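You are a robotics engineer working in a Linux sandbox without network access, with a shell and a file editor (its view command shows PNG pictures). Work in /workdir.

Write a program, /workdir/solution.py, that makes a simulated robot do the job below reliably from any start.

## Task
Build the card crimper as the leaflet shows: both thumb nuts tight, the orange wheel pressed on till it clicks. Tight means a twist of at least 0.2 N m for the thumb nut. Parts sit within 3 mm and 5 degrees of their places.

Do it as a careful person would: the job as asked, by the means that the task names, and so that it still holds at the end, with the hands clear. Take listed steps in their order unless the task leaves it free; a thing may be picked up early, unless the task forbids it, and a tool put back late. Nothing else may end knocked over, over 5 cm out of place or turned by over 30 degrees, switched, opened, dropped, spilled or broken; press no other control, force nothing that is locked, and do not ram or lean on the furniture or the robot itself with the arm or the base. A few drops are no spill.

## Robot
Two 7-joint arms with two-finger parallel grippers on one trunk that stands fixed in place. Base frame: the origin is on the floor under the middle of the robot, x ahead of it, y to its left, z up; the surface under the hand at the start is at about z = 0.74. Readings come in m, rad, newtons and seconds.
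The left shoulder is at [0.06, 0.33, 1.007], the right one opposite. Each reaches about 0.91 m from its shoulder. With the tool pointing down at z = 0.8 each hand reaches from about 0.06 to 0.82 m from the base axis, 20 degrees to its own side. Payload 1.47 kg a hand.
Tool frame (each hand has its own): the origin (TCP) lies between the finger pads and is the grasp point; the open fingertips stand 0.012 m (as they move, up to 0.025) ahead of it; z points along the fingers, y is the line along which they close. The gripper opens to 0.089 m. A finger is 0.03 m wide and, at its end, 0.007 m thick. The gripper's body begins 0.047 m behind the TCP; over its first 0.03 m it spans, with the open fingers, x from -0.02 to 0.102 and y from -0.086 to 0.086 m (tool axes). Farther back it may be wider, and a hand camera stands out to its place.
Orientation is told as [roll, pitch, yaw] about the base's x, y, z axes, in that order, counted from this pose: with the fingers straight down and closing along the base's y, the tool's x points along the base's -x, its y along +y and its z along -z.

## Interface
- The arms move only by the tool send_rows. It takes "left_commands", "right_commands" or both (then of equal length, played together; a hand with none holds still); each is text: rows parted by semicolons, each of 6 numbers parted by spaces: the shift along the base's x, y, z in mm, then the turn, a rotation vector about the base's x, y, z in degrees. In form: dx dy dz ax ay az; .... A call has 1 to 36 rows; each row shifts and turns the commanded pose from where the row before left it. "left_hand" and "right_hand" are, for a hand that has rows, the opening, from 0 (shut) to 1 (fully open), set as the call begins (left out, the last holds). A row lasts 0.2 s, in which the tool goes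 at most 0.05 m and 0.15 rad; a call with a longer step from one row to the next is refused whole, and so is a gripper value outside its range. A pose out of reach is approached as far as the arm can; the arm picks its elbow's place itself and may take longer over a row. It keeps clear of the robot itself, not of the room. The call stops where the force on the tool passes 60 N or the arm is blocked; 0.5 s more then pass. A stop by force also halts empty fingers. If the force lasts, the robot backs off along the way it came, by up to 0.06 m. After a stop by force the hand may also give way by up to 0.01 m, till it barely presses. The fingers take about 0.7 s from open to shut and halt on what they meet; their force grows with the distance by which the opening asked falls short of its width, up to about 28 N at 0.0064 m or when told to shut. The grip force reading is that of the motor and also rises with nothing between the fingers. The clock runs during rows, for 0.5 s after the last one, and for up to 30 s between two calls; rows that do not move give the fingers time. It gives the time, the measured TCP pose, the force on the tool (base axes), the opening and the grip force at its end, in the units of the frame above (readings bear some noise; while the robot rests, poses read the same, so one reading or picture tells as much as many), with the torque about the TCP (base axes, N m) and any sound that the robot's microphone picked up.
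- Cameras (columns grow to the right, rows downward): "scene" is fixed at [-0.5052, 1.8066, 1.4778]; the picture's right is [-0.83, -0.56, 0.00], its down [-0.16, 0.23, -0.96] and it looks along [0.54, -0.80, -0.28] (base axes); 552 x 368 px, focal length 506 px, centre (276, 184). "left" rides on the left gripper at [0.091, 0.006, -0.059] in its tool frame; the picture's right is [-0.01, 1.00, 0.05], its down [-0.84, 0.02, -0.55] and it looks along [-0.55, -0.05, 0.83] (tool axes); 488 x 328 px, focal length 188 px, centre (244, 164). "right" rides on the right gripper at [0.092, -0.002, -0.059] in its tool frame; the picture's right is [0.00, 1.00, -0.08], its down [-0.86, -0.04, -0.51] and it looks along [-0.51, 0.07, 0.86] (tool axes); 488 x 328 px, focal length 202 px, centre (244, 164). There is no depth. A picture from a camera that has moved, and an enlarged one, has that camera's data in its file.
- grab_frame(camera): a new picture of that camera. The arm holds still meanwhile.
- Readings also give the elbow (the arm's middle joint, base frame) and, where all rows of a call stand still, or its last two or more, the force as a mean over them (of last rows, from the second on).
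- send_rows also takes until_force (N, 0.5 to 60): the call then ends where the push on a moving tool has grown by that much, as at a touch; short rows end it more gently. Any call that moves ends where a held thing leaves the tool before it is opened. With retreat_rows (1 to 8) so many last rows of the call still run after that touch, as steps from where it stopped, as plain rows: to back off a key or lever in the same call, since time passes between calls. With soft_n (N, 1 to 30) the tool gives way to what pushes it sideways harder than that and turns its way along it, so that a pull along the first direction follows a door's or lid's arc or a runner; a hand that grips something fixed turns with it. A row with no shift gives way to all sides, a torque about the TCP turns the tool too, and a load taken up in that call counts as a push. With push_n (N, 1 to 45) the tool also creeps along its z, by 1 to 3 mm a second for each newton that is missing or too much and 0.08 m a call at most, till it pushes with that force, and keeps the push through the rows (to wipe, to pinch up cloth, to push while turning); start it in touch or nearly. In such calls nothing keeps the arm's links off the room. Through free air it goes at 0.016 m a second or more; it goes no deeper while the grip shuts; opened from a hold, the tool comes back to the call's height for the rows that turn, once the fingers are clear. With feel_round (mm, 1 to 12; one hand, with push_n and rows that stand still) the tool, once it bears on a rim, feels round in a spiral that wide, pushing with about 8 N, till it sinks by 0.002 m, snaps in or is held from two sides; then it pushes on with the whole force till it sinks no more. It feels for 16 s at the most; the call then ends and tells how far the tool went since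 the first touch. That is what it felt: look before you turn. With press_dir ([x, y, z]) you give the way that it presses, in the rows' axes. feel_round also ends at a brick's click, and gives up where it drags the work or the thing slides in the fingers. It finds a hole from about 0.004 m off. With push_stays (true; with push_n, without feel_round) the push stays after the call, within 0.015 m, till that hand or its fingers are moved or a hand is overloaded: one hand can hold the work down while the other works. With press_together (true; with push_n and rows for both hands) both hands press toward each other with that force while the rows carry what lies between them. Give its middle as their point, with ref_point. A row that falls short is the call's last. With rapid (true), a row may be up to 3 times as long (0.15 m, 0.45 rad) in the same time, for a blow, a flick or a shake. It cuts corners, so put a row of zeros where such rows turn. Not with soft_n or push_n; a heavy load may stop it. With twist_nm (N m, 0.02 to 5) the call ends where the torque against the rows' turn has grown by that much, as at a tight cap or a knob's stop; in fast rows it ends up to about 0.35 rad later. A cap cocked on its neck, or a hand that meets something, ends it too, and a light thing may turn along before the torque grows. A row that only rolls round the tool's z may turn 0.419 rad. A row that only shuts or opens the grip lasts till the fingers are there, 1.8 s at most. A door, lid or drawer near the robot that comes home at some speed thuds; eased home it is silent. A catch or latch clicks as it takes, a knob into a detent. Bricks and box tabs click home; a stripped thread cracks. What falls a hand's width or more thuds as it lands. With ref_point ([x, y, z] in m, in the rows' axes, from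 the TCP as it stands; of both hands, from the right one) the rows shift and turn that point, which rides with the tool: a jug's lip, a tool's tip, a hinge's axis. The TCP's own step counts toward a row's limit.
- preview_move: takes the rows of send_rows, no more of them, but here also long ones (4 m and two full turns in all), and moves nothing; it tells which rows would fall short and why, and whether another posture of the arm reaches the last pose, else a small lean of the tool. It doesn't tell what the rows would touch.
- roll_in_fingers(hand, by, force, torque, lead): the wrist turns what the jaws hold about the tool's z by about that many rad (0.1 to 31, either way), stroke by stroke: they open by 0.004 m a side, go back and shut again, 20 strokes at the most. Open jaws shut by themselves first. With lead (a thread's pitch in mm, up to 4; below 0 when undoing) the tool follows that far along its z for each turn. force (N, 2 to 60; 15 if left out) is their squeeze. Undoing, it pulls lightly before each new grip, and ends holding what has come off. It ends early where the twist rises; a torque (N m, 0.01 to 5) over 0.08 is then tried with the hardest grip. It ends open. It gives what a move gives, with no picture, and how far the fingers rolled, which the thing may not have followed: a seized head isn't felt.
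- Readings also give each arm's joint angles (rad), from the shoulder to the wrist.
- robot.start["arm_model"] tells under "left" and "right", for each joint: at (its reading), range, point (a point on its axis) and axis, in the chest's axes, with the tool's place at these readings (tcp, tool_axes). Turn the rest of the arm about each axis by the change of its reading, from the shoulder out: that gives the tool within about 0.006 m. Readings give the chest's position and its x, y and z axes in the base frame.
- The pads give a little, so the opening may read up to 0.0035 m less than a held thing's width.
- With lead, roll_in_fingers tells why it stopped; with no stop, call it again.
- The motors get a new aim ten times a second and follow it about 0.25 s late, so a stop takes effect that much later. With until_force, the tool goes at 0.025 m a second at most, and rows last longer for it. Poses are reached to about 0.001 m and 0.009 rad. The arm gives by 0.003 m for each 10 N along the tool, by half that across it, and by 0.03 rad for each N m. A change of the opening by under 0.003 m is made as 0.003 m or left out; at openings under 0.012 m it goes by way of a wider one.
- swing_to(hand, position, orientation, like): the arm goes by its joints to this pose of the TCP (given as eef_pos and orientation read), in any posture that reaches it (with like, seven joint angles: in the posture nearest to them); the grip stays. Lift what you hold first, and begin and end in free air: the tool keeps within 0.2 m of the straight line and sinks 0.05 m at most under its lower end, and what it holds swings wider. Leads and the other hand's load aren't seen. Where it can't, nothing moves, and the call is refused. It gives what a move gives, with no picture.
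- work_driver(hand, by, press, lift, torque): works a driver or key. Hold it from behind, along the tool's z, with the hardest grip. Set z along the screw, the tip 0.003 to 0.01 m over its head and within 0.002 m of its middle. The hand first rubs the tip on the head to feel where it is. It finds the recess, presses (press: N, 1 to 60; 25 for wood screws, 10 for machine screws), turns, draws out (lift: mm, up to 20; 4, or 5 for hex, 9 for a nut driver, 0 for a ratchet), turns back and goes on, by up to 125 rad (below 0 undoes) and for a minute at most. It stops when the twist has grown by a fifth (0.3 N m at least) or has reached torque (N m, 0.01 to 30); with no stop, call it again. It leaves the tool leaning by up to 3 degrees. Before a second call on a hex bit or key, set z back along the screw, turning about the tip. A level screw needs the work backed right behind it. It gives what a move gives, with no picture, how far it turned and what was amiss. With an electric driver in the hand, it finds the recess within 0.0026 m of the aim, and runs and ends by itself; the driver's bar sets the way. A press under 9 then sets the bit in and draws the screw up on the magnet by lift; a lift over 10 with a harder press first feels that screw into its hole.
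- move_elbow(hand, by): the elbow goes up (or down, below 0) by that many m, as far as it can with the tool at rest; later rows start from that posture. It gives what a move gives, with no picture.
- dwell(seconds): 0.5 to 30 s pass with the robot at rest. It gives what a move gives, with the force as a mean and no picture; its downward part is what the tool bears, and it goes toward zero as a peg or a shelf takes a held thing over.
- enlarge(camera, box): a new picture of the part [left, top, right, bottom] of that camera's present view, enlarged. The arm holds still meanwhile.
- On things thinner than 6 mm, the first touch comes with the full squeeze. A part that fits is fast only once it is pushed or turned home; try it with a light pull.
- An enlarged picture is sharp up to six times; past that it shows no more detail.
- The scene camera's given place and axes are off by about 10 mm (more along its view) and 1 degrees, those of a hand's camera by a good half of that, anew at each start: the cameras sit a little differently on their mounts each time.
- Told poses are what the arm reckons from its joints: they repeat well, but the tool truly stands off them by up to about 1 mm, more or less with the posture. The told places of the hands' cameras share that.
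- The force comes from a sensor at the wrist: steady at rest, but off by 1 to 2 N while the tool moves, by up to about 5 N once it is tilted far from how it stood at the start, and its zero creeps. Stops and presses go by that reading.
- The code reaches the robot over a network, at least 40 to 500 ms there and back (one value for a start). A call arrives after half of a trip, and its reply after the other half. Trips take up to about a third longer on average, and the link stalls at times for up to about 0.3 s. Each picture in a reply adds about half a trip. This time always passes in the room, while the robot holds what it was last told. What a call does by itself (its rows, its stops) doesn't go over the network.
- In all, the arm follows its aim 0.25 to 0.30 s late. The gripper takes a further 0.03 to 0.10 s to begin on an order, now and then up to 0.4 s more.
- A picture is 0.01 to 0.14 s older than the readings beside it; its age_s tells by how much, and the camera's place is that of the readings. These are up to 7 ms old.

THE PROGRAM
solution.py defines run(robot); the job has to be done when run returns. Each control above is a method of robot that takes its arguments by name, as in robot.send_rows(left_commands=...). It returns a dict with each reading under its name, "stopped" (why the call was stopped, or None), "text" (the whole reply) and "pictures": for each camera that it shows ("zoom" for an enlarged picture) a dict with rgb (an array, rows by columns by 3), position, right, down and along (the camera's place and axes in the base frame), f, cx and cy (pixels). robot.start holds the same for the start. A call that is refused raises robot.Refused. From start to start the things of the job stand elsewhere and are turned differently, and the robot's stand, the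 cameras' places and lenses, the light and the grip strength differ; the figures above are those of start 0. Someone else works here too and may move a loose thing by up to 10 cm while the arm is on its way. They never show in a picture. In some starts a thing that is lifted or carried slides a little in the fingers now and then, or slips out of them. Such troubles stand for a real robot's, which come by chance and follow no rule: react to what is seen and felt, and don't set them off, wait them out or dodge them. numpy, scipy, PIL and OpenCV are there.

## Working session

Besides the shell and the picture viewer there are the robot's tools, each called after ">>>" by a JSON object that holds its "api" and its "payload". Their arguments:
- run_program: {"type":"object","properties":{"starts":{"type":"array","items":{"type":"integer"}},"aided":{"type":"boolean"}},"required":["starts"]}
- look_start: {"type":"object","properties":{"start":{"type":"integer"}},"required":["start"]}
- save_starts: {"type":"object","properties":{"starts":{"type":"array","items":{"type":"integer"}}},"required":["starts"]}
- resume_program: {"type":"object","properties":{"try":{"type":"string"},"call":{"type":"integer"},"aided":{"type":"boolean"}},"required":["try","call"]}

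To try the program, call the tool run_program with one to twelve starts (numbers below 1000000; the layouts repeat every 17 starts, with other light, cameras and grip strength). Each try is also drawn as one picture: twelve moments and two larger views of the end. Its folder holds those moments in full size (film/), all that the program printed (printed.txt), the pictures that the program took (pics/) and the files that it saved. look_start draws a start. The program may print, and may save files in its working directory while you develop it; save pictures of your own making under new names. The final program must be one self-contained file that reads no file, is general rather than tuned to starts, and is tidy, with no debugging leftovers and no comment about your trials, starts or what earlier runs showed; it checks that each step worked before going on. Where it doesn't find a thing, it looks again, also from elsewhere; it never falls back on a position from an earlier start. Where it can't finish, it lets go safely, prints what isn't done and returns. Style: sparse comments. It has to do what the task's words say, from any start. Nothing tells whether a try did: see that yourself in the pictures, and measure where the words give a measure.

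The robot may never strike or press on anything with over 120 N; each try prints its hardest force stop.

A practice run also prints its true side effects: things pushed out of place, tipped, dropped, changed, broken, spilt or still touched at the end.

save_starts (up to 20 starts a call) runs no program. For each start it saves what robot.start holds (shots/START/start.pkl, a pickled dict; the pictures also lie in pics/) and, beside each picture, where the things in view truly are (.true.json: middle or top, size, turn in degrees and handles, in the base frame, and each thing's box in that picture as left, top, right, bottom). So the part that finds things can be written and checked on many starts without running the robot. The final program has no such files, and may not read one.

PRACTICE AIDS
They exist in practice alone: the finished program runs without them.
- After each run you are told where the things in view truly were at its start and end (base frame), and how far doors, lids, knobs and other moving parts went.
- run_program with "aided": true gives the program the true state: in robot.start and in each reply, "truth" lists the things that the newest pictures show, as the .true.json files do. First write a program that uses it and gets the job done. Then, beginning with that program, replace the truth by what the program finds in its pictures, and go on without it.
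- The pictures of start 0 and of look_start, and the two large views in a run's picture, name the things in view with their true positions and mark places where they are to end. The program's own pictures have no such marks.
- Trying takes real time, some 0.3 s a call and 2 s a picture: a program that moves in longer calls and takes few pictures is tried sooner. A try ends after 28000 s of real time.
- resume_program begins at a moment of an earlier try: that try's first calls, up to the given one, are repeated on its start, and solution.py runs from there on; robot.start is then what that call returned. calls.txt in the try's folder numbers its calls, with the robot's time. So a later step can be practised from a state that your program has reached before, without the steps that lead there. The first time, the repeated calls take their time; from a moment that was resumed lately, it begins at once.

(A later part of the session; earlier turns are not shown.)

```bash
cd /workdir && wc -l src/*.py && cat src/h_build.py
```

```text
  215 src/a_geom.py
  110 src/b_parts.py
  200 src/c_view.py
  250 src/d_find.py
  201 src/e_arm.py
   62 src/f_grasp.py
  343 src/g_bench.py
  492 src/h_build.py
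   11 src/i_run.py
   23 src/x_log.py
 1907 total
# ---------------------------------------------------------------- fetching and fitting

class Plan:
    """Where a hand takes a part and where it lets go of it, with the openings of the fingers there."""

    def __init__(self, arm, thing, grasp, pick, put):
        self.arm, self.thing, self.grasp = arm, thing, grasp
        (self.start, self.gap), (self.end, self.release) = pick, put


class Builder(Bench):
    def first_free(self, arm, thing, hold, width, poses, margin=0.8):
        """The handiest of a part's poses at which there is room for this hold on it, and the opening there."""
        obstacles = self.obstacles(thing) + self.fence(thing) + (self.cloths if margin > 1 else [])
        for pose in sorted(poses, key=lambda pose: arm.strain(pose @ hold)):
            gap = self.opening(arm, pose @ hold, width, obstacles, (thing.shape, pose), margin)
            if gap:
                return pose, gap
        return None

    def plan(self, thing, goals, arms, steepest, rolls=(0,), pinches=None):
        """The best way to take a part to one of these poses in one grasp, or None."""
        starts = [thing.pose @ twin for twin in SYMMETRIES[thing.kind]]
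        nearer, choices = self.nearer_arm(thing.middle), []
        for grasp in grasps_at(pinches or PINCHES[thing.kind], self.scale, rolls):
            picks, puts = leans(starts, grasp.tool), leans(goals, grasp.hold)
            if picks.min() < 46 and puts.min() < steepest:
                cost = grasp.cost + picks.min() + 0.9 * puts.min() + 15 * self.misses.count((thing.kind, grasp.name))
                ends = [list(itertools.compress(starts, picks < 46)), list(itertools.compress(goals, puts < steepest))]
                choices += [(cost + 30 * (margin < 1) + 20 * (arm is not nearer), arm, grasp, margin, ends)
                            for arm in arms for margin in (2.5, 0.8)]
        for cost, arm, grasp, margin, (picks, puts) in sorted(choices, key=lambda choice: choice[0]):
            pick = self.first_free(arm, thing, grasp.tool, grasp.width, picks, margin)
            put = pick and self.first_free(arm, thing, grasp.hold, grasp.width, puts)
            if put:
                print('  plan', thing.kind, arm.side, grasp.name, 'cost', cost, 'lean', lean(pick[0] @ grasp.tool), lean(put[0] @ grasp.hold), 'gaps', pick[1] - grasp.width, put[1] - grasp.width)
                return Plan(arm, thing, grasp, pick, put)
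        return None

    def lying(self, thing, rests, near):
        """Poses of a part just over free spots of the table."""
        room = Shape([lathe([(thing.shape.radius + 15, z) for z in (1, 8)])], step=5.0)
        spots = [shift(x, self.origin[1] + y, self.table) for x in (400, 460, 600) for y in (0, -220, 220, -310, 310)]
        spots = [spot for spot in spots if clearance([(room, spot)], self.obstacles(thing) + self.cloths) > 5]
        spots.sort(key=lambda spot: norm(spot[:3, 3] - near))
        rests = [rest @ shift(*-thing.shape.middle) for rest in rests]
        rests = [shift(z=6 - apply(rest, thing.shape.corners)[:, 2].min()) @ rest for rest in rests]
        return [spot @ turn(yaw * Z) @ rest for spot in spots[:4] for yaw in range(0, 360, 30) for rest in rests]

    def pick(self, plan):
        arm, thing, grasp = plan.arm, plan.thing, plan.grasp
        self.misses.append((thing.kind, grasp.name))
        self.robot.tag = 'pick'
        over = plan.start @ grasp.tool @ shift(z=-45)
        for height in (0, 70):
            self.travel(arm, shift(z=height) @ over, gap=plan.gap)
            seen = refine([arm.look(corners([thing]), 3)], thing, self.obstacles(thing), (4, 4, 0, 0, 0, 5), (3, 2, 1))
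            print('  pick', seen.score, between(thing.pose, seen.pose))
            if seen.score > 0.4:
                break
        else:
            raise Lost(f'the {thing.kind} is not where it was')
        tool = seen.pose @ inv(thing.pose) @ plan.start @ grasp.tool
        thing.pose = seen.pose
        arm.move(tool @ shift(z=-30))
        arm.send(glide(arm.aim, tool, 4, eased=True), rest=1, until_force=11)
        if norm(between(arm.pose, tool)) < 3 and not arm.grip(grasp.width - 12) and abs(arm.gap - grasp.width) < 3.5:
            self.take_away(thing)
            arm.load, arm.width, thing.pose = thing, grasp.width, inv(grasp.hold)
            if self.lift(arm, 20):
                return
            self.let_go(arm, plan.gap)
            raise Failed(f'the {thing.kind} is stuck')
        print('  miss', between(arm.pose, tool), arm.gap, grasp.width)
        arm.grip(plan.gap)
        arm.move(arm.aim @ shift(z=-35))
        raise Failed(f'the {thing.kind} was not gripped')

    def let_go(self, arm, gap):
        arm.relax()
        thing, arm.load = arm.load, None
        thing.pose = arm.pose @ thing.pose
        self.loose.append(thing)
        arm.grip(gap)
        arm.move(arm.aim @ shift(z=-40), 12, rest=2)

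    def lift(self, arm, height):
        """Lifts the part, unless the crimper hangs on it. Tells whether it came."""
        start = arm.aim
        stuck = arm.send(glide(start, shift(z=height) @ start, 5), until_force=14) or arm.read('contact_force')[2] < -11
        if stuck:
            arm.move(start, 5)
        return not stuck

    def lower(self, arm, goal, slow=()):
        """Lowers the hand till it touches, slowly near the given heights over the goal. Tells what was left."""
        heights = [arm.pose[2, 3] - goal[2, 3]]
        while heights[-1] > -4:
            heights.append(heights[-1] - np.clip(min(abs(heights[-1] - h) for h in (0, *slow)) / 4, 1.2, 4))
        arm.send([shift(z=h) @ goal for h in heights[1:]], until_force=11)
        print('  lowered', arm.pose[2, 3] - goal[2, 3])
        return arm.pose[2, 3] - goal[2, 3]

    def work_in(self, arm, goal, depth, slack):
        """Lowers the part, feeling round wherever it bears on a rim. Tells what was left."""
        stops = []
        while len(stops) < 3 or stops[-3] - stops[-1] > 1:
            if stops:
                arm.feel_round()
            stops.append(self.lower(arm, goal, (depth, abs(depth - 14 * self.scale), min(depth, 16 * self.scale))))
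            if stops[-1] < slack:
                break
        return stops[-1]

    def lower_to_table(self, arm, gap):
        self.lower(arm, shift(z=self.table - arm.bottom(arm.aim)) @ arm.aim)
        self.let_go(arm, gap)

    def set_down(self, arm, end, gap):
        self.travel(arm, shift(z=18) @ end @ inv(arm.load.pose), rest=3)
        self.sight_load(arm)
        self.lower_to_table(arm, gap)

    def make_handy(self, thing):
        """Changes how a part lies that no one grasp takes to its place."""
        if not any(remedy(thing) for remedy in (self.stand_up, self.set_nearer, self.draw_out, self.shove)):
            raise Failed(f'no way to take hold of the {thing.kind}')

    def stand_up(self, thing):
        """Tips a feed table that lies on its side, by the edge of its top, so far that it settles on its feet."""
        if thing.kind != 'feed table' or abs(thing.pose[2, 1]) < 0.7:
            return False
        goals = self.lying(thing, [turn(21 * a * X) for a in SIDES], thing.middle)
        plan = self.plan(thing, goals, self.arms, 72, pinches=EDGE_PINCHES)
        if plan:
            self.pick(plan)
            self.set_down(plan.arm, plan.end, 40 * self.scale)
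        return bool(plan)

    def set_nearer(self, thing):
        """Sets a part down on a free spot, as near upright as can be."""
        near = self.base[:3, 3] - 250 * Y if thing.kind == 'wheel' else thing.middle
        for rests in TIPPED:
            plan = self.plan(thing, self.lying(thing, rests, near), self.arms, 66, (0, -10, 10, -22, 22))
            if plan:
                self.pick(plan)
                self.set_down(plan.arm, plan.end, plan.release)
                self.misses.pop()
                return True
        return False

    def draw_out(self, thing):
        """Draws a roller by its axle out of a corner in which the fingers do not get round it."""
        goals = [shift(z=15) @ thing.pose @ twin for twin in SYMMETRIES[thing.kind]]
        plan = 'roller' in thing.kind and self.plan(thing, goals, self.arms, 46, pinches=AXLE_PINCHES)
        if plan:
            ways = [shift(*40 * a * np.cross(thing.pose[:3, 0], Z)) for a in SIDES]
            way = min(ways, key=lambda way: self.crowding(thing, way @ thing.pose))
            self.pick(plan)
            plan.arm.move(way @ plan.arm.aim, 6)
            self.lower_to_table(plan.arm, plan.gap)
        return bool(plan)

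    def crowding(self, thing, pose):
        """How closely other things hem a part in at this pose."""
        points = apply(pose, thing.shape.skin)
        room = np.min([shape.distance(apply(inv(T), points)) for shape, T in self.obstacles(thing) + self.cloths], axis=0)
        return np.mean(np.maximum(35 - room, 0) ** 2)

    def shove(self, thing):
        """Pushes a part along with the fingertips, to where there is more room round it."""
        obstacles, body, choices = self.obstacles(thing) + self.cloths, corners([thing]), []
        leeway = min(clearance([thing], obstacles), 0) - 2
        for yaw, length in itertools.product(heading(thing.pose[:3, 0]) + np.arange(0, 360, 15), (23, 45, 90)):
            ahead = turn(yaw * Z)[:3, 0]
            behind = thing.middle + ahead * (((body - thing.middle) @ ahead).min() - 21)
            start = upright_tool((*behind[:2], body[:, 2].min() + 3 + tip(14)), yaw)
            way = [shift(*ahead * t) for t in np.arange(0, length + 1, 7.5)]
            if 330 < apply(way[-1], thing.middle)[0] < max(700, thing.middle[0] + 5):
                cost = self.crowding(thing, way[-1] @ thing.pose) + length / 20
                choices += [(cost, start @ twin, way) for twin in HALF_TURN]
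        for (_, start, way), arm in itertools.product(sorted(choices, key=lambda choice: choice[0]), self.arms):
            if (clearance(gripper(start, 14), [thing]) > 1
                    and all(clearance([(thing.shape, step @ thing.pose)], obstacles) > leeway for step in way)
                    and all(clearance(gripper(step @ start, 14), obstacles) > 1 for step in way)
                    and arm.can_follow([self.raised(arm, start), start, way[-1] @ start])):
                print('  shove', arm.side, start[:3, 3], way[-1][:3, 3])
                self.travel(arm, shift(z=45) @ start, gap=14)
                if not arm.send(glide(arm.aim, start, 4, eased=True), rest=1, until_force=11):
                    arm.send(glide(start, way[-1] @ start, 4), until_force=11)
                arm.move(shift(z=45) @ inv(way[1]) @ arm.aim, 10)
                raise Lost(f'the {thing.kind} has been pushed along')
        return False

    def put_aside(self, arm):
        as_held = turn(rotvec(DOWN @ arm.load.pose))
        poses = self.lying(arm.load, TIPPED[0] if as_held[2, 2] > 0.7 else [as_held], arm.aim[:3, 3])
        put = self.first_free(arm, arm.load, inv(arm.load.pose), arm.width + 2, [shift(z=8) @ pose for pose in poses])
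        if put is None:
            raise Failed(f'no room to put down the {arm.load.kind}')
        self.set_down(arm, *put)

    def sight_load(self, arm):
        """Measures how the part sits in the fingers."""
        self.robot.tag = 'held'
        load = arm.load
        view = arm.look(corners([(load.shape, arm.pose @ shift(z=z) @ load.pose) for z in (-3, 8)]), 3)
        pad = shift(z=tip(arm.width) - 8)

        def scene(x):
            return [(view, load.shape, inv(arm.mount) @ nudged(pad, x) @ inv(pad) @ load.pose, view.fingers())]

        slips = [np.r_[-sunk * arm.pose[2, :3], 0, pitch, 0] for sunk in (0, 4, 8, 13, -4) for pitch in (0, 9, -9)]
        fits = [fit_edges(scene, (4, 0.7, 5, 1.5, 8, 1.5), (14, 10, 7, 5, 3, 2, 2), slip) for slip in slips]
        x = max(fits, key=lambda x: mean_support(scene(x)) - 0.004 * norm(x))
        print('  held', mean_support(scene(x)), x)
        if mean_support(scene(x)) < 0.4:
            return False
        pose = nudged(pad, x) @ inv(pad) @ load.pose
        axis = AXES.get(load.kind, 0 * Z)
        load.pose = pose @ turn(-axis * (rotvec(inv(load.pose) @ pose) @ axis))
        return True

    def sight_base(self, arm, hidden_by=()):
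        """Corrects the base's pose from one picture; if it is not there, looks for it. Tells whether it was there."""
        self.robot.tag = 'hover'
        view = arm.look(corners(self.crimper()))
        screens = [(shape, inv(view.pose) @ pose, 1.0) for shape, pose in hidden_by]
        fits = [self.track_base(view, (*wide, 10, 7, 7, 5, 3, 2), screens=screens) for wide in ((), (24, 18, 14, 14))]
        base, quality = max(fits, key=lambda fit: fit[1])
        print('  base', quality, between(self.base, base)[[0, 1, 5]])
        if quality > 0.42:
            self.base = base
        else:
            self.find_base(self.other(arm) if arm.load else arm)
        return quality > 0.42

    def line_up(self, arm, place, height):
        """Holds the part this far short of its place, going by the pictures. Tells the tool's pose for the place."""
        for _ in range(5):
            self.travel(arm, self.base @ place @ shift(z=height) @ inv(arm.load.pose), rest=3)
            if not self.sight_load(arm):
                break
            if self.sight_base(arm, arm.bodies(arm.pose)[-1:]):
                if norm(between(arm.aim, self.base @ place @ shift(z=height) @ inv(arm.load.pose))) < 4:
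                    return self.base @ place @ inv(arm.load.pose)
        raise Failed(f'the {arm.load.kind} could not be lined up')

    def insert(self, plan, place, depth):
        arm = plan.arm
        for _ in range(3):
            goal = self.line_up(arm, place, depth + 14)
            arm.move(shift(z=depth + 5) @ goal, 5, rest=1)
            slack = 4.5 if plan.thing.kind == 'nut' else 1.5
            left = self.work_in(arm, goal, depth, slack)
            if left < slack + 1 or not self.lift(arm, depth + 14 - left):
                return self.let_go(arm, plan.release)
        raise Failed(f'the {plan.thing.kind} does not go in')

    def locate(self, arm, thing, place, depth):
        """Finds a part at or over its place in a picture. Tells by how much it is off: sideways, along, and in tilt."""
        for yaw in (None, 40, 130):
            goal = self.base @ place
            if yaw:
                self.travel(arm, arm.vantage(goal[:3, 3], yaw * arm.sign, 200, self.table + 175), gap=OPEN)
            if not self.sight_base(arm, [(thing.shape, goal)]):
                continue
            goal = self.base @ place
            poses = [goal @ shift(z=z) @ turn(spin * Z) for z in np.arange(0, min(depth, 30) + 4, 4)
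                     for spin in ((0, 8, 16, 24) if thing.kind in ('nut', 'wheel') else (0,))]
            self.robot.tag = 'check'
            view = arm.look(corners((thing.shape, pose) for pose in poses), 3)
            fits = [refine([view], Thing(thing.kind, thing.shape, pose), self.crimper(), (1.5, 1.5, 2, 3, 3, 3), (3, 2, 1))
                    for pose in poses]
            seen = max(fits, key=lambda fit: fit.score - 0.003 * norm(fit.pose[:3, 3] - goal[:3, 3]))
            off = inv(goal) @ seen.pose
            x, y, z = apply(off, thing.shape.middle) - thing.shape.middle
            axis = AXES.get(thing.kind, Z)
            print('  located', seen.score, np.array([x, y, z]), angle(off[:3, :3] @ axis, axis))
            if seen.score > 0.42:
                thing.pose, thing.score = seen.pose, seen.score
                return np.hypot(x, y), z, angle(off[:3, :3] @ axis, axis)
        raise Lost(f'the {thing.kind} is not at its place')

    def seated(self, arm, thing, place, depth):
        sideways, along, tilt = self.locate(arm, thing, place, depth)
        return sideways < 2.5 and along < 2.5 and tilt < 4.5

    def bring(self, thing, place, depth):
        """One go at taking a part to its place. Tells whether it is there."""
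        self.inspect(thing)
        sideways = thing.kind == 'wheel'
        goals = [self.base @ place @ twin for twin in SYMMETRIES[thing.kind]]
        plan = self.plan(thing, goals, [self.right], 66) if sideways else self.plan(thing, goals, self.arms, 30)
        if plan is None:
            self.make_handy(thing)
            return False
        self.pick(plan)
        thing.pose = thing.pose @ inv(plan.end) @ self.base @ place
        try:
            (self.press_on if sideways else self.insert)(plan, place, depth)
        except Lost as trouble:
            print('LOST', trouble, thing.middle)
            if norm((thing.middle - self.base[:3, 3])[:2]) > 110:
                raise
            report(trouble)
            plan.arm.move(plan.arm.aim @ shift(z=-40), rest=2)
            self.loose.append(thing)
        return self.seated(plan.arm, thing, place, depth) and (not sideways or plan.arm.heard_click())

    def fit_part(self, kind, place, depth):
        last, self.misses, self.phantoms = None, [], []
        for attempt in range(10):
            if last is not None or not self.stock(kind):
                self.search(kind, last)
            if not self.stock(kind):
                raise Failed(f'the {kind} was not found')
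            things = sorted(self.stock(kind), key=lambda thing: angle(thing.pose[:3, 2], Z) + thing.middle[0] / 10)
            thing, last = things[attempt // 3 % len(things)], None
            print('STEP', kind, attempt, 'call', self.robot.n)
            try:
                if self.bring(thing, place, depth):
                    self.loose.remove(thing)
                    return thing
            except Failed as trouble:
                report(trouble)
                if isinstance(trouble, Lost):
                    last, self.loose = thing.middle, [other for other in self.loose if other is not thing]
                self.free_hands()
        raise Failed(f'the {kind} could not be fitted')

    def free_hands(self):
        for arm in self.arms:
            with suppress(Failed):
                if arm.load:
                    self.put_aside(arm)
            with suppress(Failed):
                if arm.load:
                    self.lower_to_table(arm, arm.width + 10)

    def corner_hold(self, nut):
        """A hand and its pose with shut fingers on a corner of the base, clear of the other one as it turns this nut."""
        swept = [(Shape([lathe([(50, -25), (125, 45), (125, 100), (85, 330)])], step=8.0), shift(*nut + 24 * Z))]
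        stances = itertools.product(self.arms, (90, 115, 65, 140), (20, 28, 36, 44), (0, 45, -45, 90, -90))
        choices = []
        for arm, bearing, slant, spin in stances:
            tool = turn(bearing * arm.sign * Z) @ turn(slant * Y) @ turn((180 + spin) * Z) @ DOWN
            tips = corners(gripper(tool, 0)[1:])
            lowest = tips[tips[:, 2] < tips[:, 2].min() + 0.5].mean(0)
            for corner in apply(self.base, np.vstack([box(70, 65, [12]), box(34, 58, [52.3])]) * self.scale):
                cost = slant + abs(bearing - 95) / 5 - norm(corner - nut) / 4 + 15 * (arm is self.busy)
                hold = shift(*corner - lowest) @ tool
                choices.append((cost + 30 * sum(norm(between(hold, miss)) < 30 for miss in self.bad_holds), arm, hold))
        for _, arm, tool in sorted(choices, key=lambda choice: choice[0]):
            hand, obstacles = gripper(tool, 0), self.obstacles()
            if (self.within_bounds(gripper(shift(z=-6) @ tool, 0)) and clearance(hand, swept) > 5
                    and clearance(hand[:1], obstacles + self.cloths) > 10
                    and all(clearance(gripper(shift(z=z) @ tool, 0), obstacles) > 3.5 for z in range(4, 110, 4))
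                    and arm.can_follow([self.raised(arm, tool), tool])):
                return arm, tool
        raise Failed('no room to hold the crimper down')

    def nut_grip(self, arm, pose):
        grasp = Grasp(PINCHES['nut'][0], self.scale, 1, 0, 0, 5)
        return min((pose @ twin @ grasp.tool for twin in SYMMETRIES['nut']), key=arm.strain)

    def screw(self, pose, undo=False):
        """Rolls a nut down while the other hand keeps the crimper from turning along. Tells whether it got tight."""
        helper, hold = self.corner_hold(pose[:3, 3])
        arm = self.other(helper)
        tool = self.nut_grip(arm, pose)
        self.travel(helper, shift(z=125) @ hold, rest=3, gap=0)
        if self.lower(helper, hold) > 4:
            self.bad_holds.append(hold)
            raise Failed('the crimper could not be held down')
        helper.send(glide(helper.aim, shift(z=helper.pose[2, 3] - hold[2, 3] - 5) @ hold, 1.5), rest=2)
        print('  holding', helper.side, lean(hold), norm((hold - tool)[:2, 3]), helper.read('contact_force'), between(hold, helper.pose))
        self.together = True
        try:
            self.travel(arm, tool @ shift(z=-30), gap=NUT_GAP)
            arm.send(glide(arm.aim, tool, 4, eased=True), rest=2, until_force=11)
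            if undo:
                arm.roll(-6, -THREAD, 2 * TWIST)
            for _ in range(3):
                arm.unwind(shift(z=arm.pose[2, 3] - tool[2, 3]) @ tool)
                if arm.roll(31, THREAD, TWIST):
                    return True
            return False
        finally:
            print('  held down', helper.read('contact_force'), between(hold, helper.pose))
            self.together = False
            arm.move(arm.aim @ shift(z=-30), 12)
            self.park(arm)

    def tighten(self, nut, place):
        """Screws a nut that sits on its rod down onto the top bar."""
        tight = False
        for _ in range(5):
            self.travel(self.busy, self.nut_grip(self.busy, self.base @ place @ shift(z=45)), gap=NUT_GAP)
            _, height, _ = self.locate(self.busy, nut, place, 8)
            if tight and height < 1.6:
                return
            tight = self.screw(self.base @ place @ shift(z=max(height, 0)), undo=tight)
        raise Failed('a nut did not get tight')

    def turn_crimper(self, yaw):
        """Turns the crimper round on the spot, with the open fingers as a spanner on its top bar."""
        for _ in range(7):
            rest = wrap(yaw - heading(self.base[:3, 0]))
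            print('  turn', rest)
            if abs(rest) < 7:
                return
            bar = next(thing for thing in self.crimper() if thing.kind == 'top bar')
            play = np.degrees(np.arccos(2 * bar.shape.high[1] / np.hypot(OPEN, 30)) - np.arctan(30 / OPEN))
            stroke = rest / np.ceil(abs(rest) / 70)
            stages = [(0, play - 12), (0, play - 6)] + [(a, play) for a in np.linspace(0, stroke, int(abs(stroke) / 3) + 2)]
            for arm, twin in itertools.product((self.busy, self.other(self.busy)), HALF_TURN):
                way = [self.base @ turn(a * Z) @ inv(self.base) @ bar.pose @ turn(np.sign(rest) * b * Z) @ twin
                       @ shift(z=tip(OPEN) + 1.5) @ DOWN for a, b in stages + [(stroke, play - 7)]]
                if arm.can_follow([self.raised(arm, way[0])] + way):
                    break
            self.travel(arm, way[0] @ shift(z=-35), gap=OPEN)
            if not arm.send(glide(arm.aim, way[0], 4, eased=True), rest=1, until_force=11):
                arm.send(way[1:-1], rest=1)
                self.base = self.base @ turn(between(way[2], arm.pose)[5] * Z)
                arm.send(glide(arm.aim, way[-1], 4))
            arm.move(arm.aim @ shift(z=-50), rest=2)
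            self.sight_base(arm)
        raise Failed('the crimper could not be turned')

    def back_up(self, arm):
        """Sets a hand's fingertips against the far cheek, at the height of the drive roller."""
        touch = self.base @ shift(-63 * self.scale, 0, 38 * self.scale) @ turn(-20 * Y) @ DOWN @ shift(15.5, 0, -tip(34))
        self.travel(arm, shift(*-22 * self.base[:3, 0]) @ touch, gap=34)
        arm.send(glide(arm.aim, shift(*-1.5 * self.base[:3, 0]) @ touch, 3, eased=True), rest=1, until_force=11)

    def press_home(self, arm, goal):
        """Presses along the rollers, harder and harder, and lets up again. Tells whether it clicked."""
        outward = self.base[:3, 0]
        for beyond in range(6, 40, 3):
            if arm.heard_click() or arm.read('contact_force') @ outward > 50:
                break
            arm.send(glide(arm.aim, shift(*-beyond * outward) @ goal, 1.5))
        arm.send(glide(arm.aim, shift(*-2 * outward) @ goal, 4))
        return arm.heard_click()

    def press_on(self, plan, place, depth):
        """Slides the wheel onto the stub and presses it, while the other hand backs the crimper."""
        arm, other = plan.arm, self.other(plan.arm)
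        self.line_up(arm, place, depth + 14)
        self.together = True
        try:
            self.back_up(other)
            for _ in range(3):
                goal = self.line_up(arm, place, depth + 8)
                outward, arm.heard = self.base[:3, 0], ''
                arm.move(shift(*(depth + 4) * outward) @ goal, 5, rest=1)
                arm.send(glide(arm.aim, shift(*-3 * outward) @ goal, 1.4), rest=1, until_force=11)
                print('  push', between(goal, arm.pose)[:3] @ self.base[:3, :3], arm.read('contact_force'), arm.heard)
                on_stub = arm.heard_click() or between(goal, arm.pose)[:3] @ outward < depth - 9
                if on_stub and self.press_home(arm, goal):
                    return self.let_go(arm, plan.release)
                arm.move(shift(*(depth + 8) * outward) @ goal, 4)
            raise Failed('the wheel does not go on')
        finally:
            self.together = False
            other.move(shift(*-25 * self.base[:3, 0]) @ other.aim, 10)
            self.park(other)

    def prepare(self):
        for action in (self.measure_up, self.draw_base_near, self.measure_finely, self.survey):
            persist(action)

    def next_step(self):
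        kind, place, depth = STEPS[len(self.built)]
        place, depth = shift(*place[:3, 3] * (self.scale - 1)) @ place, depth * self.scale
        if kind == 'nut':
            persist(self.tighten, self.fit_part(kind, shift(z=6) @ place, depth - 6), place)
        elif kind == 'wheel':
            persist(self.turn_crimper, -80)
            self.fit_part(kind, place, depth)
        else:
            self.fit_part(kind, place, depth)
        self.built.append((kind, place))

    def stand_back(self):
        self.free_hands()
        for arm in sorted(self.arms, key=lambda arm: -arm.aim[2, 3]):
            with suppress(Failed):
                persist(self.park, arm)
```

```bash
cd /workdir && cat src/g_bench.py src/f_grasp.py src/i_run.py
```

```text
# ---------------------------------------------------------------- the workbench

CRUISE = 145.0


class Bench:
    """What is known of the table and the things on it, and how the hands get about."""

    def __init__(self, robot):
        self.robot = robot
        readings = dict(robot.start)
        self.left, self.right = self.arms = Arm(robot, 'left', readings), Arm(robot, 'right', readings)
        self.table, self.scale, self.shapes = 740.0, 1.0, None
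        self.base = self.origin = self.busy = None
        self.built, self.loose, self.clutter, self.cloths = [], [], [], []
        self.misses, self.phantoms, self.bad_holds, self.finger_views = [], [], [], {}
        self.together = False

    def other(self, arm):
        return self.left if arm is self.right else self.right

    def stock(self, kind):
        return [thing for thing in self.loose if thing.kind == kind]

    def take_away(self, thing):
        self.loose.remove(thing)
        if 'roller' in thing.kind and abs(thing.pose[2, 3] - self.table - 30 * self.scale) < 4:
            beneath = frame(thing.pose[:3, 3], Z, np.cross(Z, thing.pose[:3, 0]))
            self.clutter.append(Thing('cradles', self.shapes['cradles'], beneath))

    def crimper(self):
        return [Thing(kind, self.shapes[kind], self.base @ place) for kind, place in [('base', np.eye(4))] + self.built]

    def obstacles(self, but=None):
        return [thing for thing in self.crimper() + self.loose + self.clutter if thing is not but]

    def fence(self, part):
        """The leaflet with a margin in front, as wide as this part leaves room for."""
        for ahead in range(24, 0, -1):
            fence = [(thing.shape, thing.pose @ shift(-ahead)) for thing in self.clutter if thing.kind == 'leaflet']
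            if clearance([part], fence) > -0.5:
                return fence
        return []

    def within_bounds(self, bodies):
        """Above the table, and short of the trunk and of the walls."""
        x, y, z = (corners(bodies) - (0, 0, self.table)).T
        sideways = (abs(y) < 480) | (abs(y - self.origin[1]) < 590)
        return np.all((z > 0.8) & sideways & (x > 150))

    def raised(self, arm, pose, load=(), height=CRUISE):
        """The nearest reachable pose at which the hand and its load are above everything."""
        lift = max(0.0, self.table + height - corners(arm.bodies(pose) + list(load))[:, 2].min())
        for back in (0, 8, 16, 30, 50, -20, -50):
            high = shift(*lift * Z - back * arm.outward(pose[:3, 3])) @ pose
            if arm.posture(high) is not None:
                return high
        return None

    def rise(self, arm):
        high = self.raised(arm, arm.aim)
        if high is None:
            high = shift(z=max(0.0, self.table + 170 - arm.aim[2, 3])) @ arm.aim
        if high[2, 3] > arm.aim[2, 3] + 3:
            arm.move(high)

    def swing(self, arm, goal, splits=2):
        """Swings the hand to the goal; in halves, where it would sag into things or the robot finds no way."""
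        joints = arm.posture(goal)
        if joints is None:
            raise Failed(f"out of the {arm.side} arm's reach")
        half = arm.chain((arm.joints + joints) / 2)[0]
        sag = self.table + CRUISE - arm.bottom(half)
        half = self.raised(arm, half, height=CRUISE + 12)
        if not splits or half is None:
            return arm.swing(goal, joints)
        with suppress(Refused):
            if sag < 8:
                return arm.swing(goal, joints)
        print('  split', sag)
        for pose in (half, goal):
            self.swing(arm, pose, splits - 1)

    def park(self, arm):
        if not arm.parked:
            self.rise(arm)
            middle = 0 if self.origin is None else self.origin[1] / 2
            self.swing(arm, upright_tool((310, middle + 380 * arm.sign, self.table + 270), 180))
            arm.parked = True

    def travel(self, arm, goal, rest=2, gap=None):
        """Takes the hand to the goal, over the top of things; the other hand makes way, unless it is helping."""
        joints, over = arm.posture(goal), self.raised(arm, goal)
        if joints is None or over is None:
            raise Failed(f"out of the {arm.side} arm's reach")
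        if not self.together:
            self.park(self.other(arm))
        self.busy, arm.parked = arm, False
        if abs(joints - arm.joints).max() > 0.3 or norm(between(arm.aim, goal)[:2]) > 15:
            self.rise(arm)
            self.swing(arm, over)
        arm.move(goal, rest=rest, gap=gap)

    def look_at(self, arm, target, yaw, distance, points, slant=28.0):
        self.travel(arm, arm.vantage(target, yaw * arm.sign, distance, self.table + 175, slant), gap=OPEN)
        return arm.look(points)

    def overview(self, arm, attempt=0):
        x, y = ((440, 90), (500, -20), (330, 60))[attempt % 3]
        self.travel(arm, upright_tool((x, y * arm.sign, self.table + 300), 5 * arm.sign), gap=OPEN)
        return arm.look(apply(arm.pose @ arm.mount, [Z]), 1)

    def base_views(self, arm, yaws):
        bounds = apply(self.base, np.vstack([box(95, 95, (0, 10)), box(65, 65, (0, 130))]))
        return [self.look_at(arm, self.base[:3, 3] + 30 * Z, yaw, distance, bounds) for yaw, distance in yaws]

    def measure_up(self):
        """Finds the base, and with it the table's height, the kit's scale and the cameras' mounts."""
        for arm in self.arms:
            self.park(arm)
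        for arm in self.arms:
            self.robot.tag = 'finger'
            over_bare_table = shift(350, 60 * arm.sign, self.table + 170) @ turn(20 * arm.sign * Z)
            self.travel(arm, over_bare_table @ turn(22 * Y) @ DOWN, rest=4, gap=36)
            self.finger_views[arm] = arm.look(apply(arm.pose, box(22, 38, (-20, 38))))
            arm.mount = mount_from_fingers(self.finger_views[arm])
            for attempt in range(5):
                self.robot.tag = 'over'
                if attempt or self.base is None:
                    self.base = spot_base(self.overview(arm, attempt), self.table)
                if self.base is not None:
                    self.robot.tag = 'base'
                    views = self.base_views(arm, ((0, 400), (50, 230), (120, 240)))
                    fits = [calibrate(views, self.finger_views[arm], self.base @ turn(yaw * Z), self.scale)
                            for yaw in range(0, 360, 90)]
                    base, scale, mount, quality = max(fits, key=lambda fit: sum(fit[3]))
                    print('calib', base[:3, 3], heading(base[:3, 0]), scale * 100, np.array(quality), between(arm.told_mount, mount))
                    if min(quality) > 0.45:
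                        break
            else:
                raise Failed('the base was not found')
            self.base, self.table, self.scale, arm.mount = base, base[2, 3], scale, mount
        self.shapes, self.origin = kit_shapes(self.scale), self.base[:3, 3].copy()

    def measure_finely(self):
        """Measures again where the work is done, and makes the arms agree on where the base is."""
        self.robot.tag = 'rich'
        fits = {}
        for arm in sorted(self.arms, key=lambda arm: arm is not self.busy):
            views = self.base_views(arm, ((130, 240), (110, 460), (50, 230), (-30, 460), (-60, 240)))
            base, scale, mount, quality = calibrate(views, self.finger_views[arm], self.base, self.scale)
            print('calib', base[:3, 3], heading(base[:3, 0]), scale * 100, np.array(quality), between(arm.told_mount, mount))
            if min(quality) > 0.45:
                fits[arm], arm.mount, self.base = np.r_[base[:3, 3], scale], mount, base
        if fits:
            mean = np.mean(list(fits.values()), axis=0)
            self.base[:3, 3], self.table, self.scale, self.shapes = mean[:3], mean[2], mean[3], kit_shapes(mean[3])
            for arm, fit in fits.items():
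                arm.offset = shift(*(mean - fit)[:3])
                arm.aim = arm.offset @ arm.aim

    def crimper_items(self, view, base, screens=()):
        camera = inv(view.pose)
        parts = [(self.shapes[kind], camera @ base @ place, -0.03) for kind, place in [('base', np.eye(4))] + self.built]
        return [(view, *part[:2], view.fingers() + list(screens) + [p for p in parts if p is not part]) for part in parts]

    def track_base(self, view, reaches=(10, 7, 5, 3, 2), start=None, screens=()):
        """The base's pose near where it was thought to be, and how well the pictures bear it out."""
        start = self.base if start is None else start
        start = shift(z=self.table - start[2, 3]) @ start

        def scene(x):
            return self.crimper_items(view, nudged(start, x), screens)

        x = fit_edges(scene, [10, 10, 1.0 * (lean(view.tool) > 50), 0, 0, 8], reaches)
        return nudged(start, x), mean_support(scene(x))

    def find_base(self, arm):
        """Finds the base again after it has moved."""
        pieces = [apply(inv(self.base) @ pose, piece.points) for shape, pose in self.crimper() for piece in shape.pieces]
        whole = Shape(pieces, step=8.0)
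        for attempt in range(4):
            bounds = self.base[:3, 3] + box(130 + 40 * attempt, 130 + 40 * attempt, (0, 60))
            view = self.look_at(arm, self.base[:3, 3] + 30 * Z, 40 + 40 * attempt, 300 + 50 * attempt, bounds)
            poses = [shift(z=self.table) @ turn(yaw * Z) for yaw in range(0, 360, 6)]
            poses = guesses([view], 'base', whole, poses, self.base[:3, 3], 60 + 50 * attempt, 12)
            fits = [self.track_base(view, (20, 14, 10, 7, 5, 3, 2), pose @ twin)
                    for pose in [self.base] + poses for twin in HALF_TURN]
            base, quality = max(fits, key=lambda fit: fit[1])
            print('find_base', base[:3, 3], heading(base[:3, 0]), np.array([f[1] for f in fits[:8]]), quality)
            if quality > 0.48:
                self.base = base
                return
        raise Failed('the base was not found')

    def opening(self, arm, tool, width, obstacles, part, margin=0.8):
        """The widest of some openings with which the hand gets to this pose untouched, or None."""
        shut = gripper(tool, width)
        if not self.within_bounds(shut) or arm.posture(tool) is None or clearance(shut, obstacles) < margin:
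            return None
        for gap in np.minimum(width + np.array([20, 12, 6]), OPEN):
            ways = [gripper(tool @ shift(z=-back), gap) for back in (0, 15, 35)]
            if all(clearance(way[:1], obstacles + self.cloths + [part]) > 3 + margin
                   and clearance(way[1:], obstacles) > margin and clearance(way[1:], [part]) > 0.8 for way in ways):
                ends = [self.raised(arm, tool @ shift(z=-45)), self.raised(arm, tool, [part])]
                return gap if arm.can_follow([ends[0], tool @ shift(z=-45), tool, shift(z=25) @ tool, ends[1]]) else None
        return None

    def draw_base_near(self):
        """Pulls the base out from between the boards by one of its pins, to where both hands reach it."""
        for _ in range(5):
            way = self.base[0, 3] - np.clip(self.origin[0] - 200, 380, 460)
            if way < 25:
                return
            arm, pin, tool, gap = self.tow_hold(way)
            self.robot.tag = 'drag'
            self.travel(arm, tool @ shift(z=-45), gap=gap)
            base, quality = self.track_base(arm.look(corners(self.crimper())))
            print('tow', arm.side, pin, lean(tool), gap, way, between(self.base, base), quality)
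            if quality > 0.4:
                tool, self.base = shift(*apply(base, pin) - apply(self.base, pin)) @ tool, base
                arm.move(tool @ shift(z=-16))
                if not arm.send(glide(arm.aim, tool, 5), rest=1, until_force=10):
                    arm.grip(0)
                    arm.send(glide(arm.aim, shift(-way) @ arm.aim, 10, eased=True), rest=1)
                    print('  gap', arm.gap)
                    self.base = towed(base, pin, tool[0, 3] - arm.pose[0, 3])
                    arm.grip(gap)
                arm.move(arm.aim @ shift(z=-30))
            print('  predicted', self.base[:3, 3], heading(self.base[:3, 0]))
            self.find_base(arm)
        raise Failed('the base could not be drawn near')

    def tow_hold(self, way):
        choices = []
        for pin, arm in itertools.product(np.array(PINS) * self.scale, self.arms):
            slant = angle((self.base[:3, :3] @ pin) * [1, 1, 0], -X)
            pinch = apply(self.base, pin) / self.scale, X, 5.7, (10, 8, 6), slant + 3 * (arm is not self.busy)
            choices += [(grasp.cost + lean(grasp.tool), arm, pin, grasp) for grasp in grasps_at([pinch], self.scale)
                        if lean(grasp.tool) < 25]
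        for _, arm, pin, grasp in sorted(choices, key=lambda choice: choice[0]):
            gap = self.opening(arm, grasp.tool, grasp.width, [], self.crimper()[0])
            end = shift(-way) @ grasp.tool
            if gap and arm.can_follow([grasp.tool, end]) and clearance(
                    gripper(end, gap), [(self.shapes['base'], towed(self.base, pin, way))]) > 0.8:
                return arm, pin, grasp.tool, gap
        raise Failed('no way to take hold of the base')

    def nearer_arm(self, point):
        return min(self.arms, key=lambda arm: norm(point - arm.points[0]) - 40 * (arm is self.busy))

    def needed(self, kind):
        return 2 if kind == 'board' else sum(step[0] == kind for step in STEPS[len(self.built):])

    def credible(self, views, middle):
        """Whether a find here lies over the table, shows in two pictures and has not proved false."""
        return (middle[0] > 225 and sum(view.inside(view.project(middle)) for view in views) > 1
                and sum(norm(middle - place) < 25 for place in self.phantoms) < 2)

    def spot(self, views, kind, middle, reach, effort, others, count, known=(), level=0):
        """Parts of a kind that the pictures show lying within reach of the middle."""
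        shape = self.shapes[kind]
        poses = rest_poses(kind, shape, self.table + level, self.scale, effort)
        poses = guesses(views, kind, shape, poses, middle, reach, 20 * count + 10)
        poses = [pose for pose in poses if self.credible(views, apply(pose, shape.middle))]
        found = detect(views, kind, shape, list(known) + poses, others, count + 1)
        print('   spot', kind, effort, *[f'{t.score:.2f} {t.middle.round().astype(int)} T{angle(t.pose[:3, 2], Z):.0f} h{corners([t])[:, 2].min() - self.table:.1f};' for t in found if t.score > 0.3])
        return [thing for thing in found if thing.score > LIKELY and corners([thing])[:, 2].min() > self.table - 8][:count]

    def views_round(self, middle):
        arm, views = self.nearer_arm(middle), []
        middle = np.r_[max(middle[0], 340), middle[1], self.table + 20]
        self.robot.tag = 'survey'
        for yaw in (100, 25, -55):
            self.travel(arm, arm.vantage(middle, yaw * arm.sign, 490, self.table + 200, 24), gap=OPEN)
            level = shift(*middle) @ turn(heading(arm.aim[:3, 0]) * Z)
            views += [arm.look(apply(level, box((-70 * a, 220 * a), 200, 0))) for a in SIDES]
        return views

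    def take_stock(self, views, middle, wanted=None):
        """Notes what lies round a point, with more effort for a wanted kind."""
        near = [thing for thing in self.loose if norm(thing.middle[:2] - middle[:2]) < 200]
        again = [refine(views, thing, self.obstacles(thing)) for thing in near if thing.kind != wanted]
        self.loose = [thing for thing in self.loose if thing not in near] + [thing for thing in again if thing.score > LIKELY]
        for kind in RESTS:
            for effort in range(3 if kind == wanted else 1):
                missing = self.needed(kind) - sum(thing.score >= SURE for thing in self.stock(kind))
                if missing > 0:
                    self.loose += self.spot(views, kind, middle, 100 if kind == 'board' else 240, effort, self.obstacles(),
                                            1 if kind == 'board' else missing)
            for thing in sorted(self.stock(kind), key=lambda thing: -thing.score)[self.needed(kind):]:
                self.loose.remove(thing)

    def survey(self):
        places = self.stock_places()
        pictures = [self.views_round(place) for place in places]
        self.clutter = spot_leaflet(sum(pictures, []), self.origin)
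        for place in places:
            views = pictures.pop(0)
            self.take_stock(views, place)
            self.cloths += spot_towel(views, place, self.table)

    def stock_places(self):
        return [self.origin + (55 - 10 * arm.sign, 255 * arm.sign, 0)
                for arm in sorted(self.arms, key=lambda arm: arm is not self.busy)]

    def search(self, kind, last=None):
        """Looks for a part where it was last, then all over the table and on top of the crimper."""
        base = self.base[:3, 3]
        places = self.stock_places() + [base, self.origin + 100 * X] + [base + 280 * a * Y for a in SIDES]
        for place in ([] if last is None else [last]) + places:
            with suppress(Failed):
                views = self.views_round(place)
                self.take_stock(views, place, kind)
                for level in range(20, 100, 19):
                    if not self.confirm(kind) and norm((place - base)[:2]) < 120:
                        self.loose += self.spot(views, kind, base, 80, 2, self.obstacles(), 1, level=level)
            if self.confirm(kind):
                return

    def confirm(self, kind):
        """Takes a close look at doubtful finds. Tells whether all parts of this kind are found."""
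        for thing in self.stock(kind):
            with suppress(Lost):
                if thing.score < SURE:
                    self.inspect(thing)
        return len(self.stock(kind)) >= self.needed(kind)

    def inspect(self, thing):
        """Corrects a part's pose from two close pictures."""
        arm = self.nearer_arm(thing.middle)
        self.robot.tag = 'inspect'
        bounds = thing.middle + box(*[thing.shape.radius * 0.7 + 8] * 3)
        with suppress(Failed):
            views = [persist(self.look_at, arm, thing.middle, yaw, 220, bounds) for yaw in (30, 125)]
            for effort in range(3):
                found = self.spot(views, thing.kind, thing.middle, 18, effort, self.obstacles(thing), 1, [thing.pose])
                if found and (found[0].score > SURE or effort == 2):
                    thing.pose, thing.score = found[0].pose, max(found[0].score, SURE)
                    return
        self.loose.remove(thing)
        self.phantoms.append(thing.middle)
        raise Lost(f'the {thing.kind} is not where it was')
# ---------------------------------------------------------------- grasps

ANY_PITCH = [a + b for a in (0, 90, 180, -90) for b in (0, 8, -8, 16, -16, 22, -22, 28, -28, 36, -36)]
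# Middle, closing axis, width, how far the fingertips may reach past the middle, and the cost of choosing it.
PINCHES = {
    'cheek': [((0, 0, 68), Y, 64, (12, 5, 1), 0), ((0, 0, 68), X, 16, (12, 5), 25),
              ((0, 0, 42), Y, 64, (5, 1), 30), ((0, 0, 20), X, 16, (12,), 40)],
    'drive roller': [((0, 0, 0), Y, 27, (10, 6, 3), 0)],
    'red roller': [((0, 0, 0), Y, 27, (10, 6, 3), 0)],
    'block': [((0, 0, 15), X, 22.5, (6, 3, 0), 0), ((0, 0, 15), Y, 19.8, (6, 3, 0), 10)],
    'feed table': [((x, 0, 37.4), Y, 31.8, (10, 5), abs(x)) for x in (0, 14, -14)]
                  + [((30 * a, 9 * b, 11), X, 18, (5, 2), 20) for a in SIDES for b in SIDES],
    'top bar': [((x, 0, 4), Y, 46, (3, 1, -1), abs(x)) for x in (0, 14, -14, 30, -30)],
    'nut': [((0, 0, 11.5), Y, 27.5, (6, 3, 0.5, -1.5), 0)],
    'wheel': [((0, 0, 15), Y, 41.6, (6, 3, 0), 0)],
}
AXLE_PINCHES = [((64 * a, 0, 0), Y, 11.9, (6, 4, 2.5), 0) for a in SIDES]
EDGE_PINCHES = [((0, 11 * a, 37.45), Z, 5.7, (5,), 0) for a in SIDES]
HALF_TURN = [np.eye(4), turn(180 * Z)]
ROLLS = [turn(a * X) for a in range(-32, 33, 8)]
SYMMETRIES = {
    'cheek': HALF_TURN, 'block': HALF_TURN, 'feed table': HALF_TURN, 'top bar': [np.eye(4)],
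    'drive roller': ROLLS, 'red roller': [a @ b for a in HALF_TURN for b in ROLLS],
    'nut': [turn(a * Z) for a in range(0, 360, 15)], 'wheel': [turn(a * Z) for a in range(0, 360, 15)],
}
TIPPED = [[np.eye(4)]] + [[turn(tilt * axis) for axis in (X, -X, Y, -Y)] for tilt in (12, 90, 102, 180)]
THREAD, TWIST, NUT_GAP = 1.0, 0.3, 42.0


class Grasp:
    """The tool's pose in a part's frame as it closes, and once the part has squared up to the pads."""

    def __init__(self, pinch, scale, side, pitch, roll, bite):
        middle, axis, width, bites, cost = pinch
        self.width, self.name = width * scale, (middle, width, pitch, roll, bite)
        self.cost = cost + 2 * abs(roll) + 4 * (bites[0] - bite)
        square = frame(np.array(middle) * scale, Y if axis[2] else -Z, side * axis) @ turn(pitch * Y)
        self.tool, self.hold = (square @ turn(a * X) @ shift(z=bite * scale - tip(self.width)) for a in (roll, 0))


def grasps_at(pinches, scale, rolls=(0,)):
    return [Grasp(pinch, scale, *choice) for pinch in pinches
            for choice in itertools.product(SIDES, ANY_PITCH, rolls, pinch[3])]


def lean(tool):
    return angle(tool[:3, 2], -Z)


def leans(poses, tool):
    return np.degrees(np.arccos(np.clip(-np.array(poses)[:, 2, :3] @ tool[:3, 2], -1, 1)))


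def towed(base, pin, way):
    """Where the base ends when this pin is pulled toward the robot: it swivels a little, like a trailer."""
    goal = apply(base, pin) - way * X
    for _ in range(10):
        x, y, _ = base[:3, :3] @ pin
        base = base @ turn(np.degrees(way / 10 * y / (x * x + y * y + 80 ** 2)) * Z)
    return shift(*goal - apply(base, pin)) @ base



def run(robot):
    builder = Builder(robot)
    try:
        builder.prepare()
        while len(builder.built) < len(STEPS):
            builder.next_step()
        print('The crimper is built: both nuts are tight and the wheel has clicked on.')
    except Exception as trouble:
        print(f'Stopped: {trouble}. Not done:', ', '.join(step[0] for step in STEPS[len(builder.built):]))
    builder.stand_back()
```

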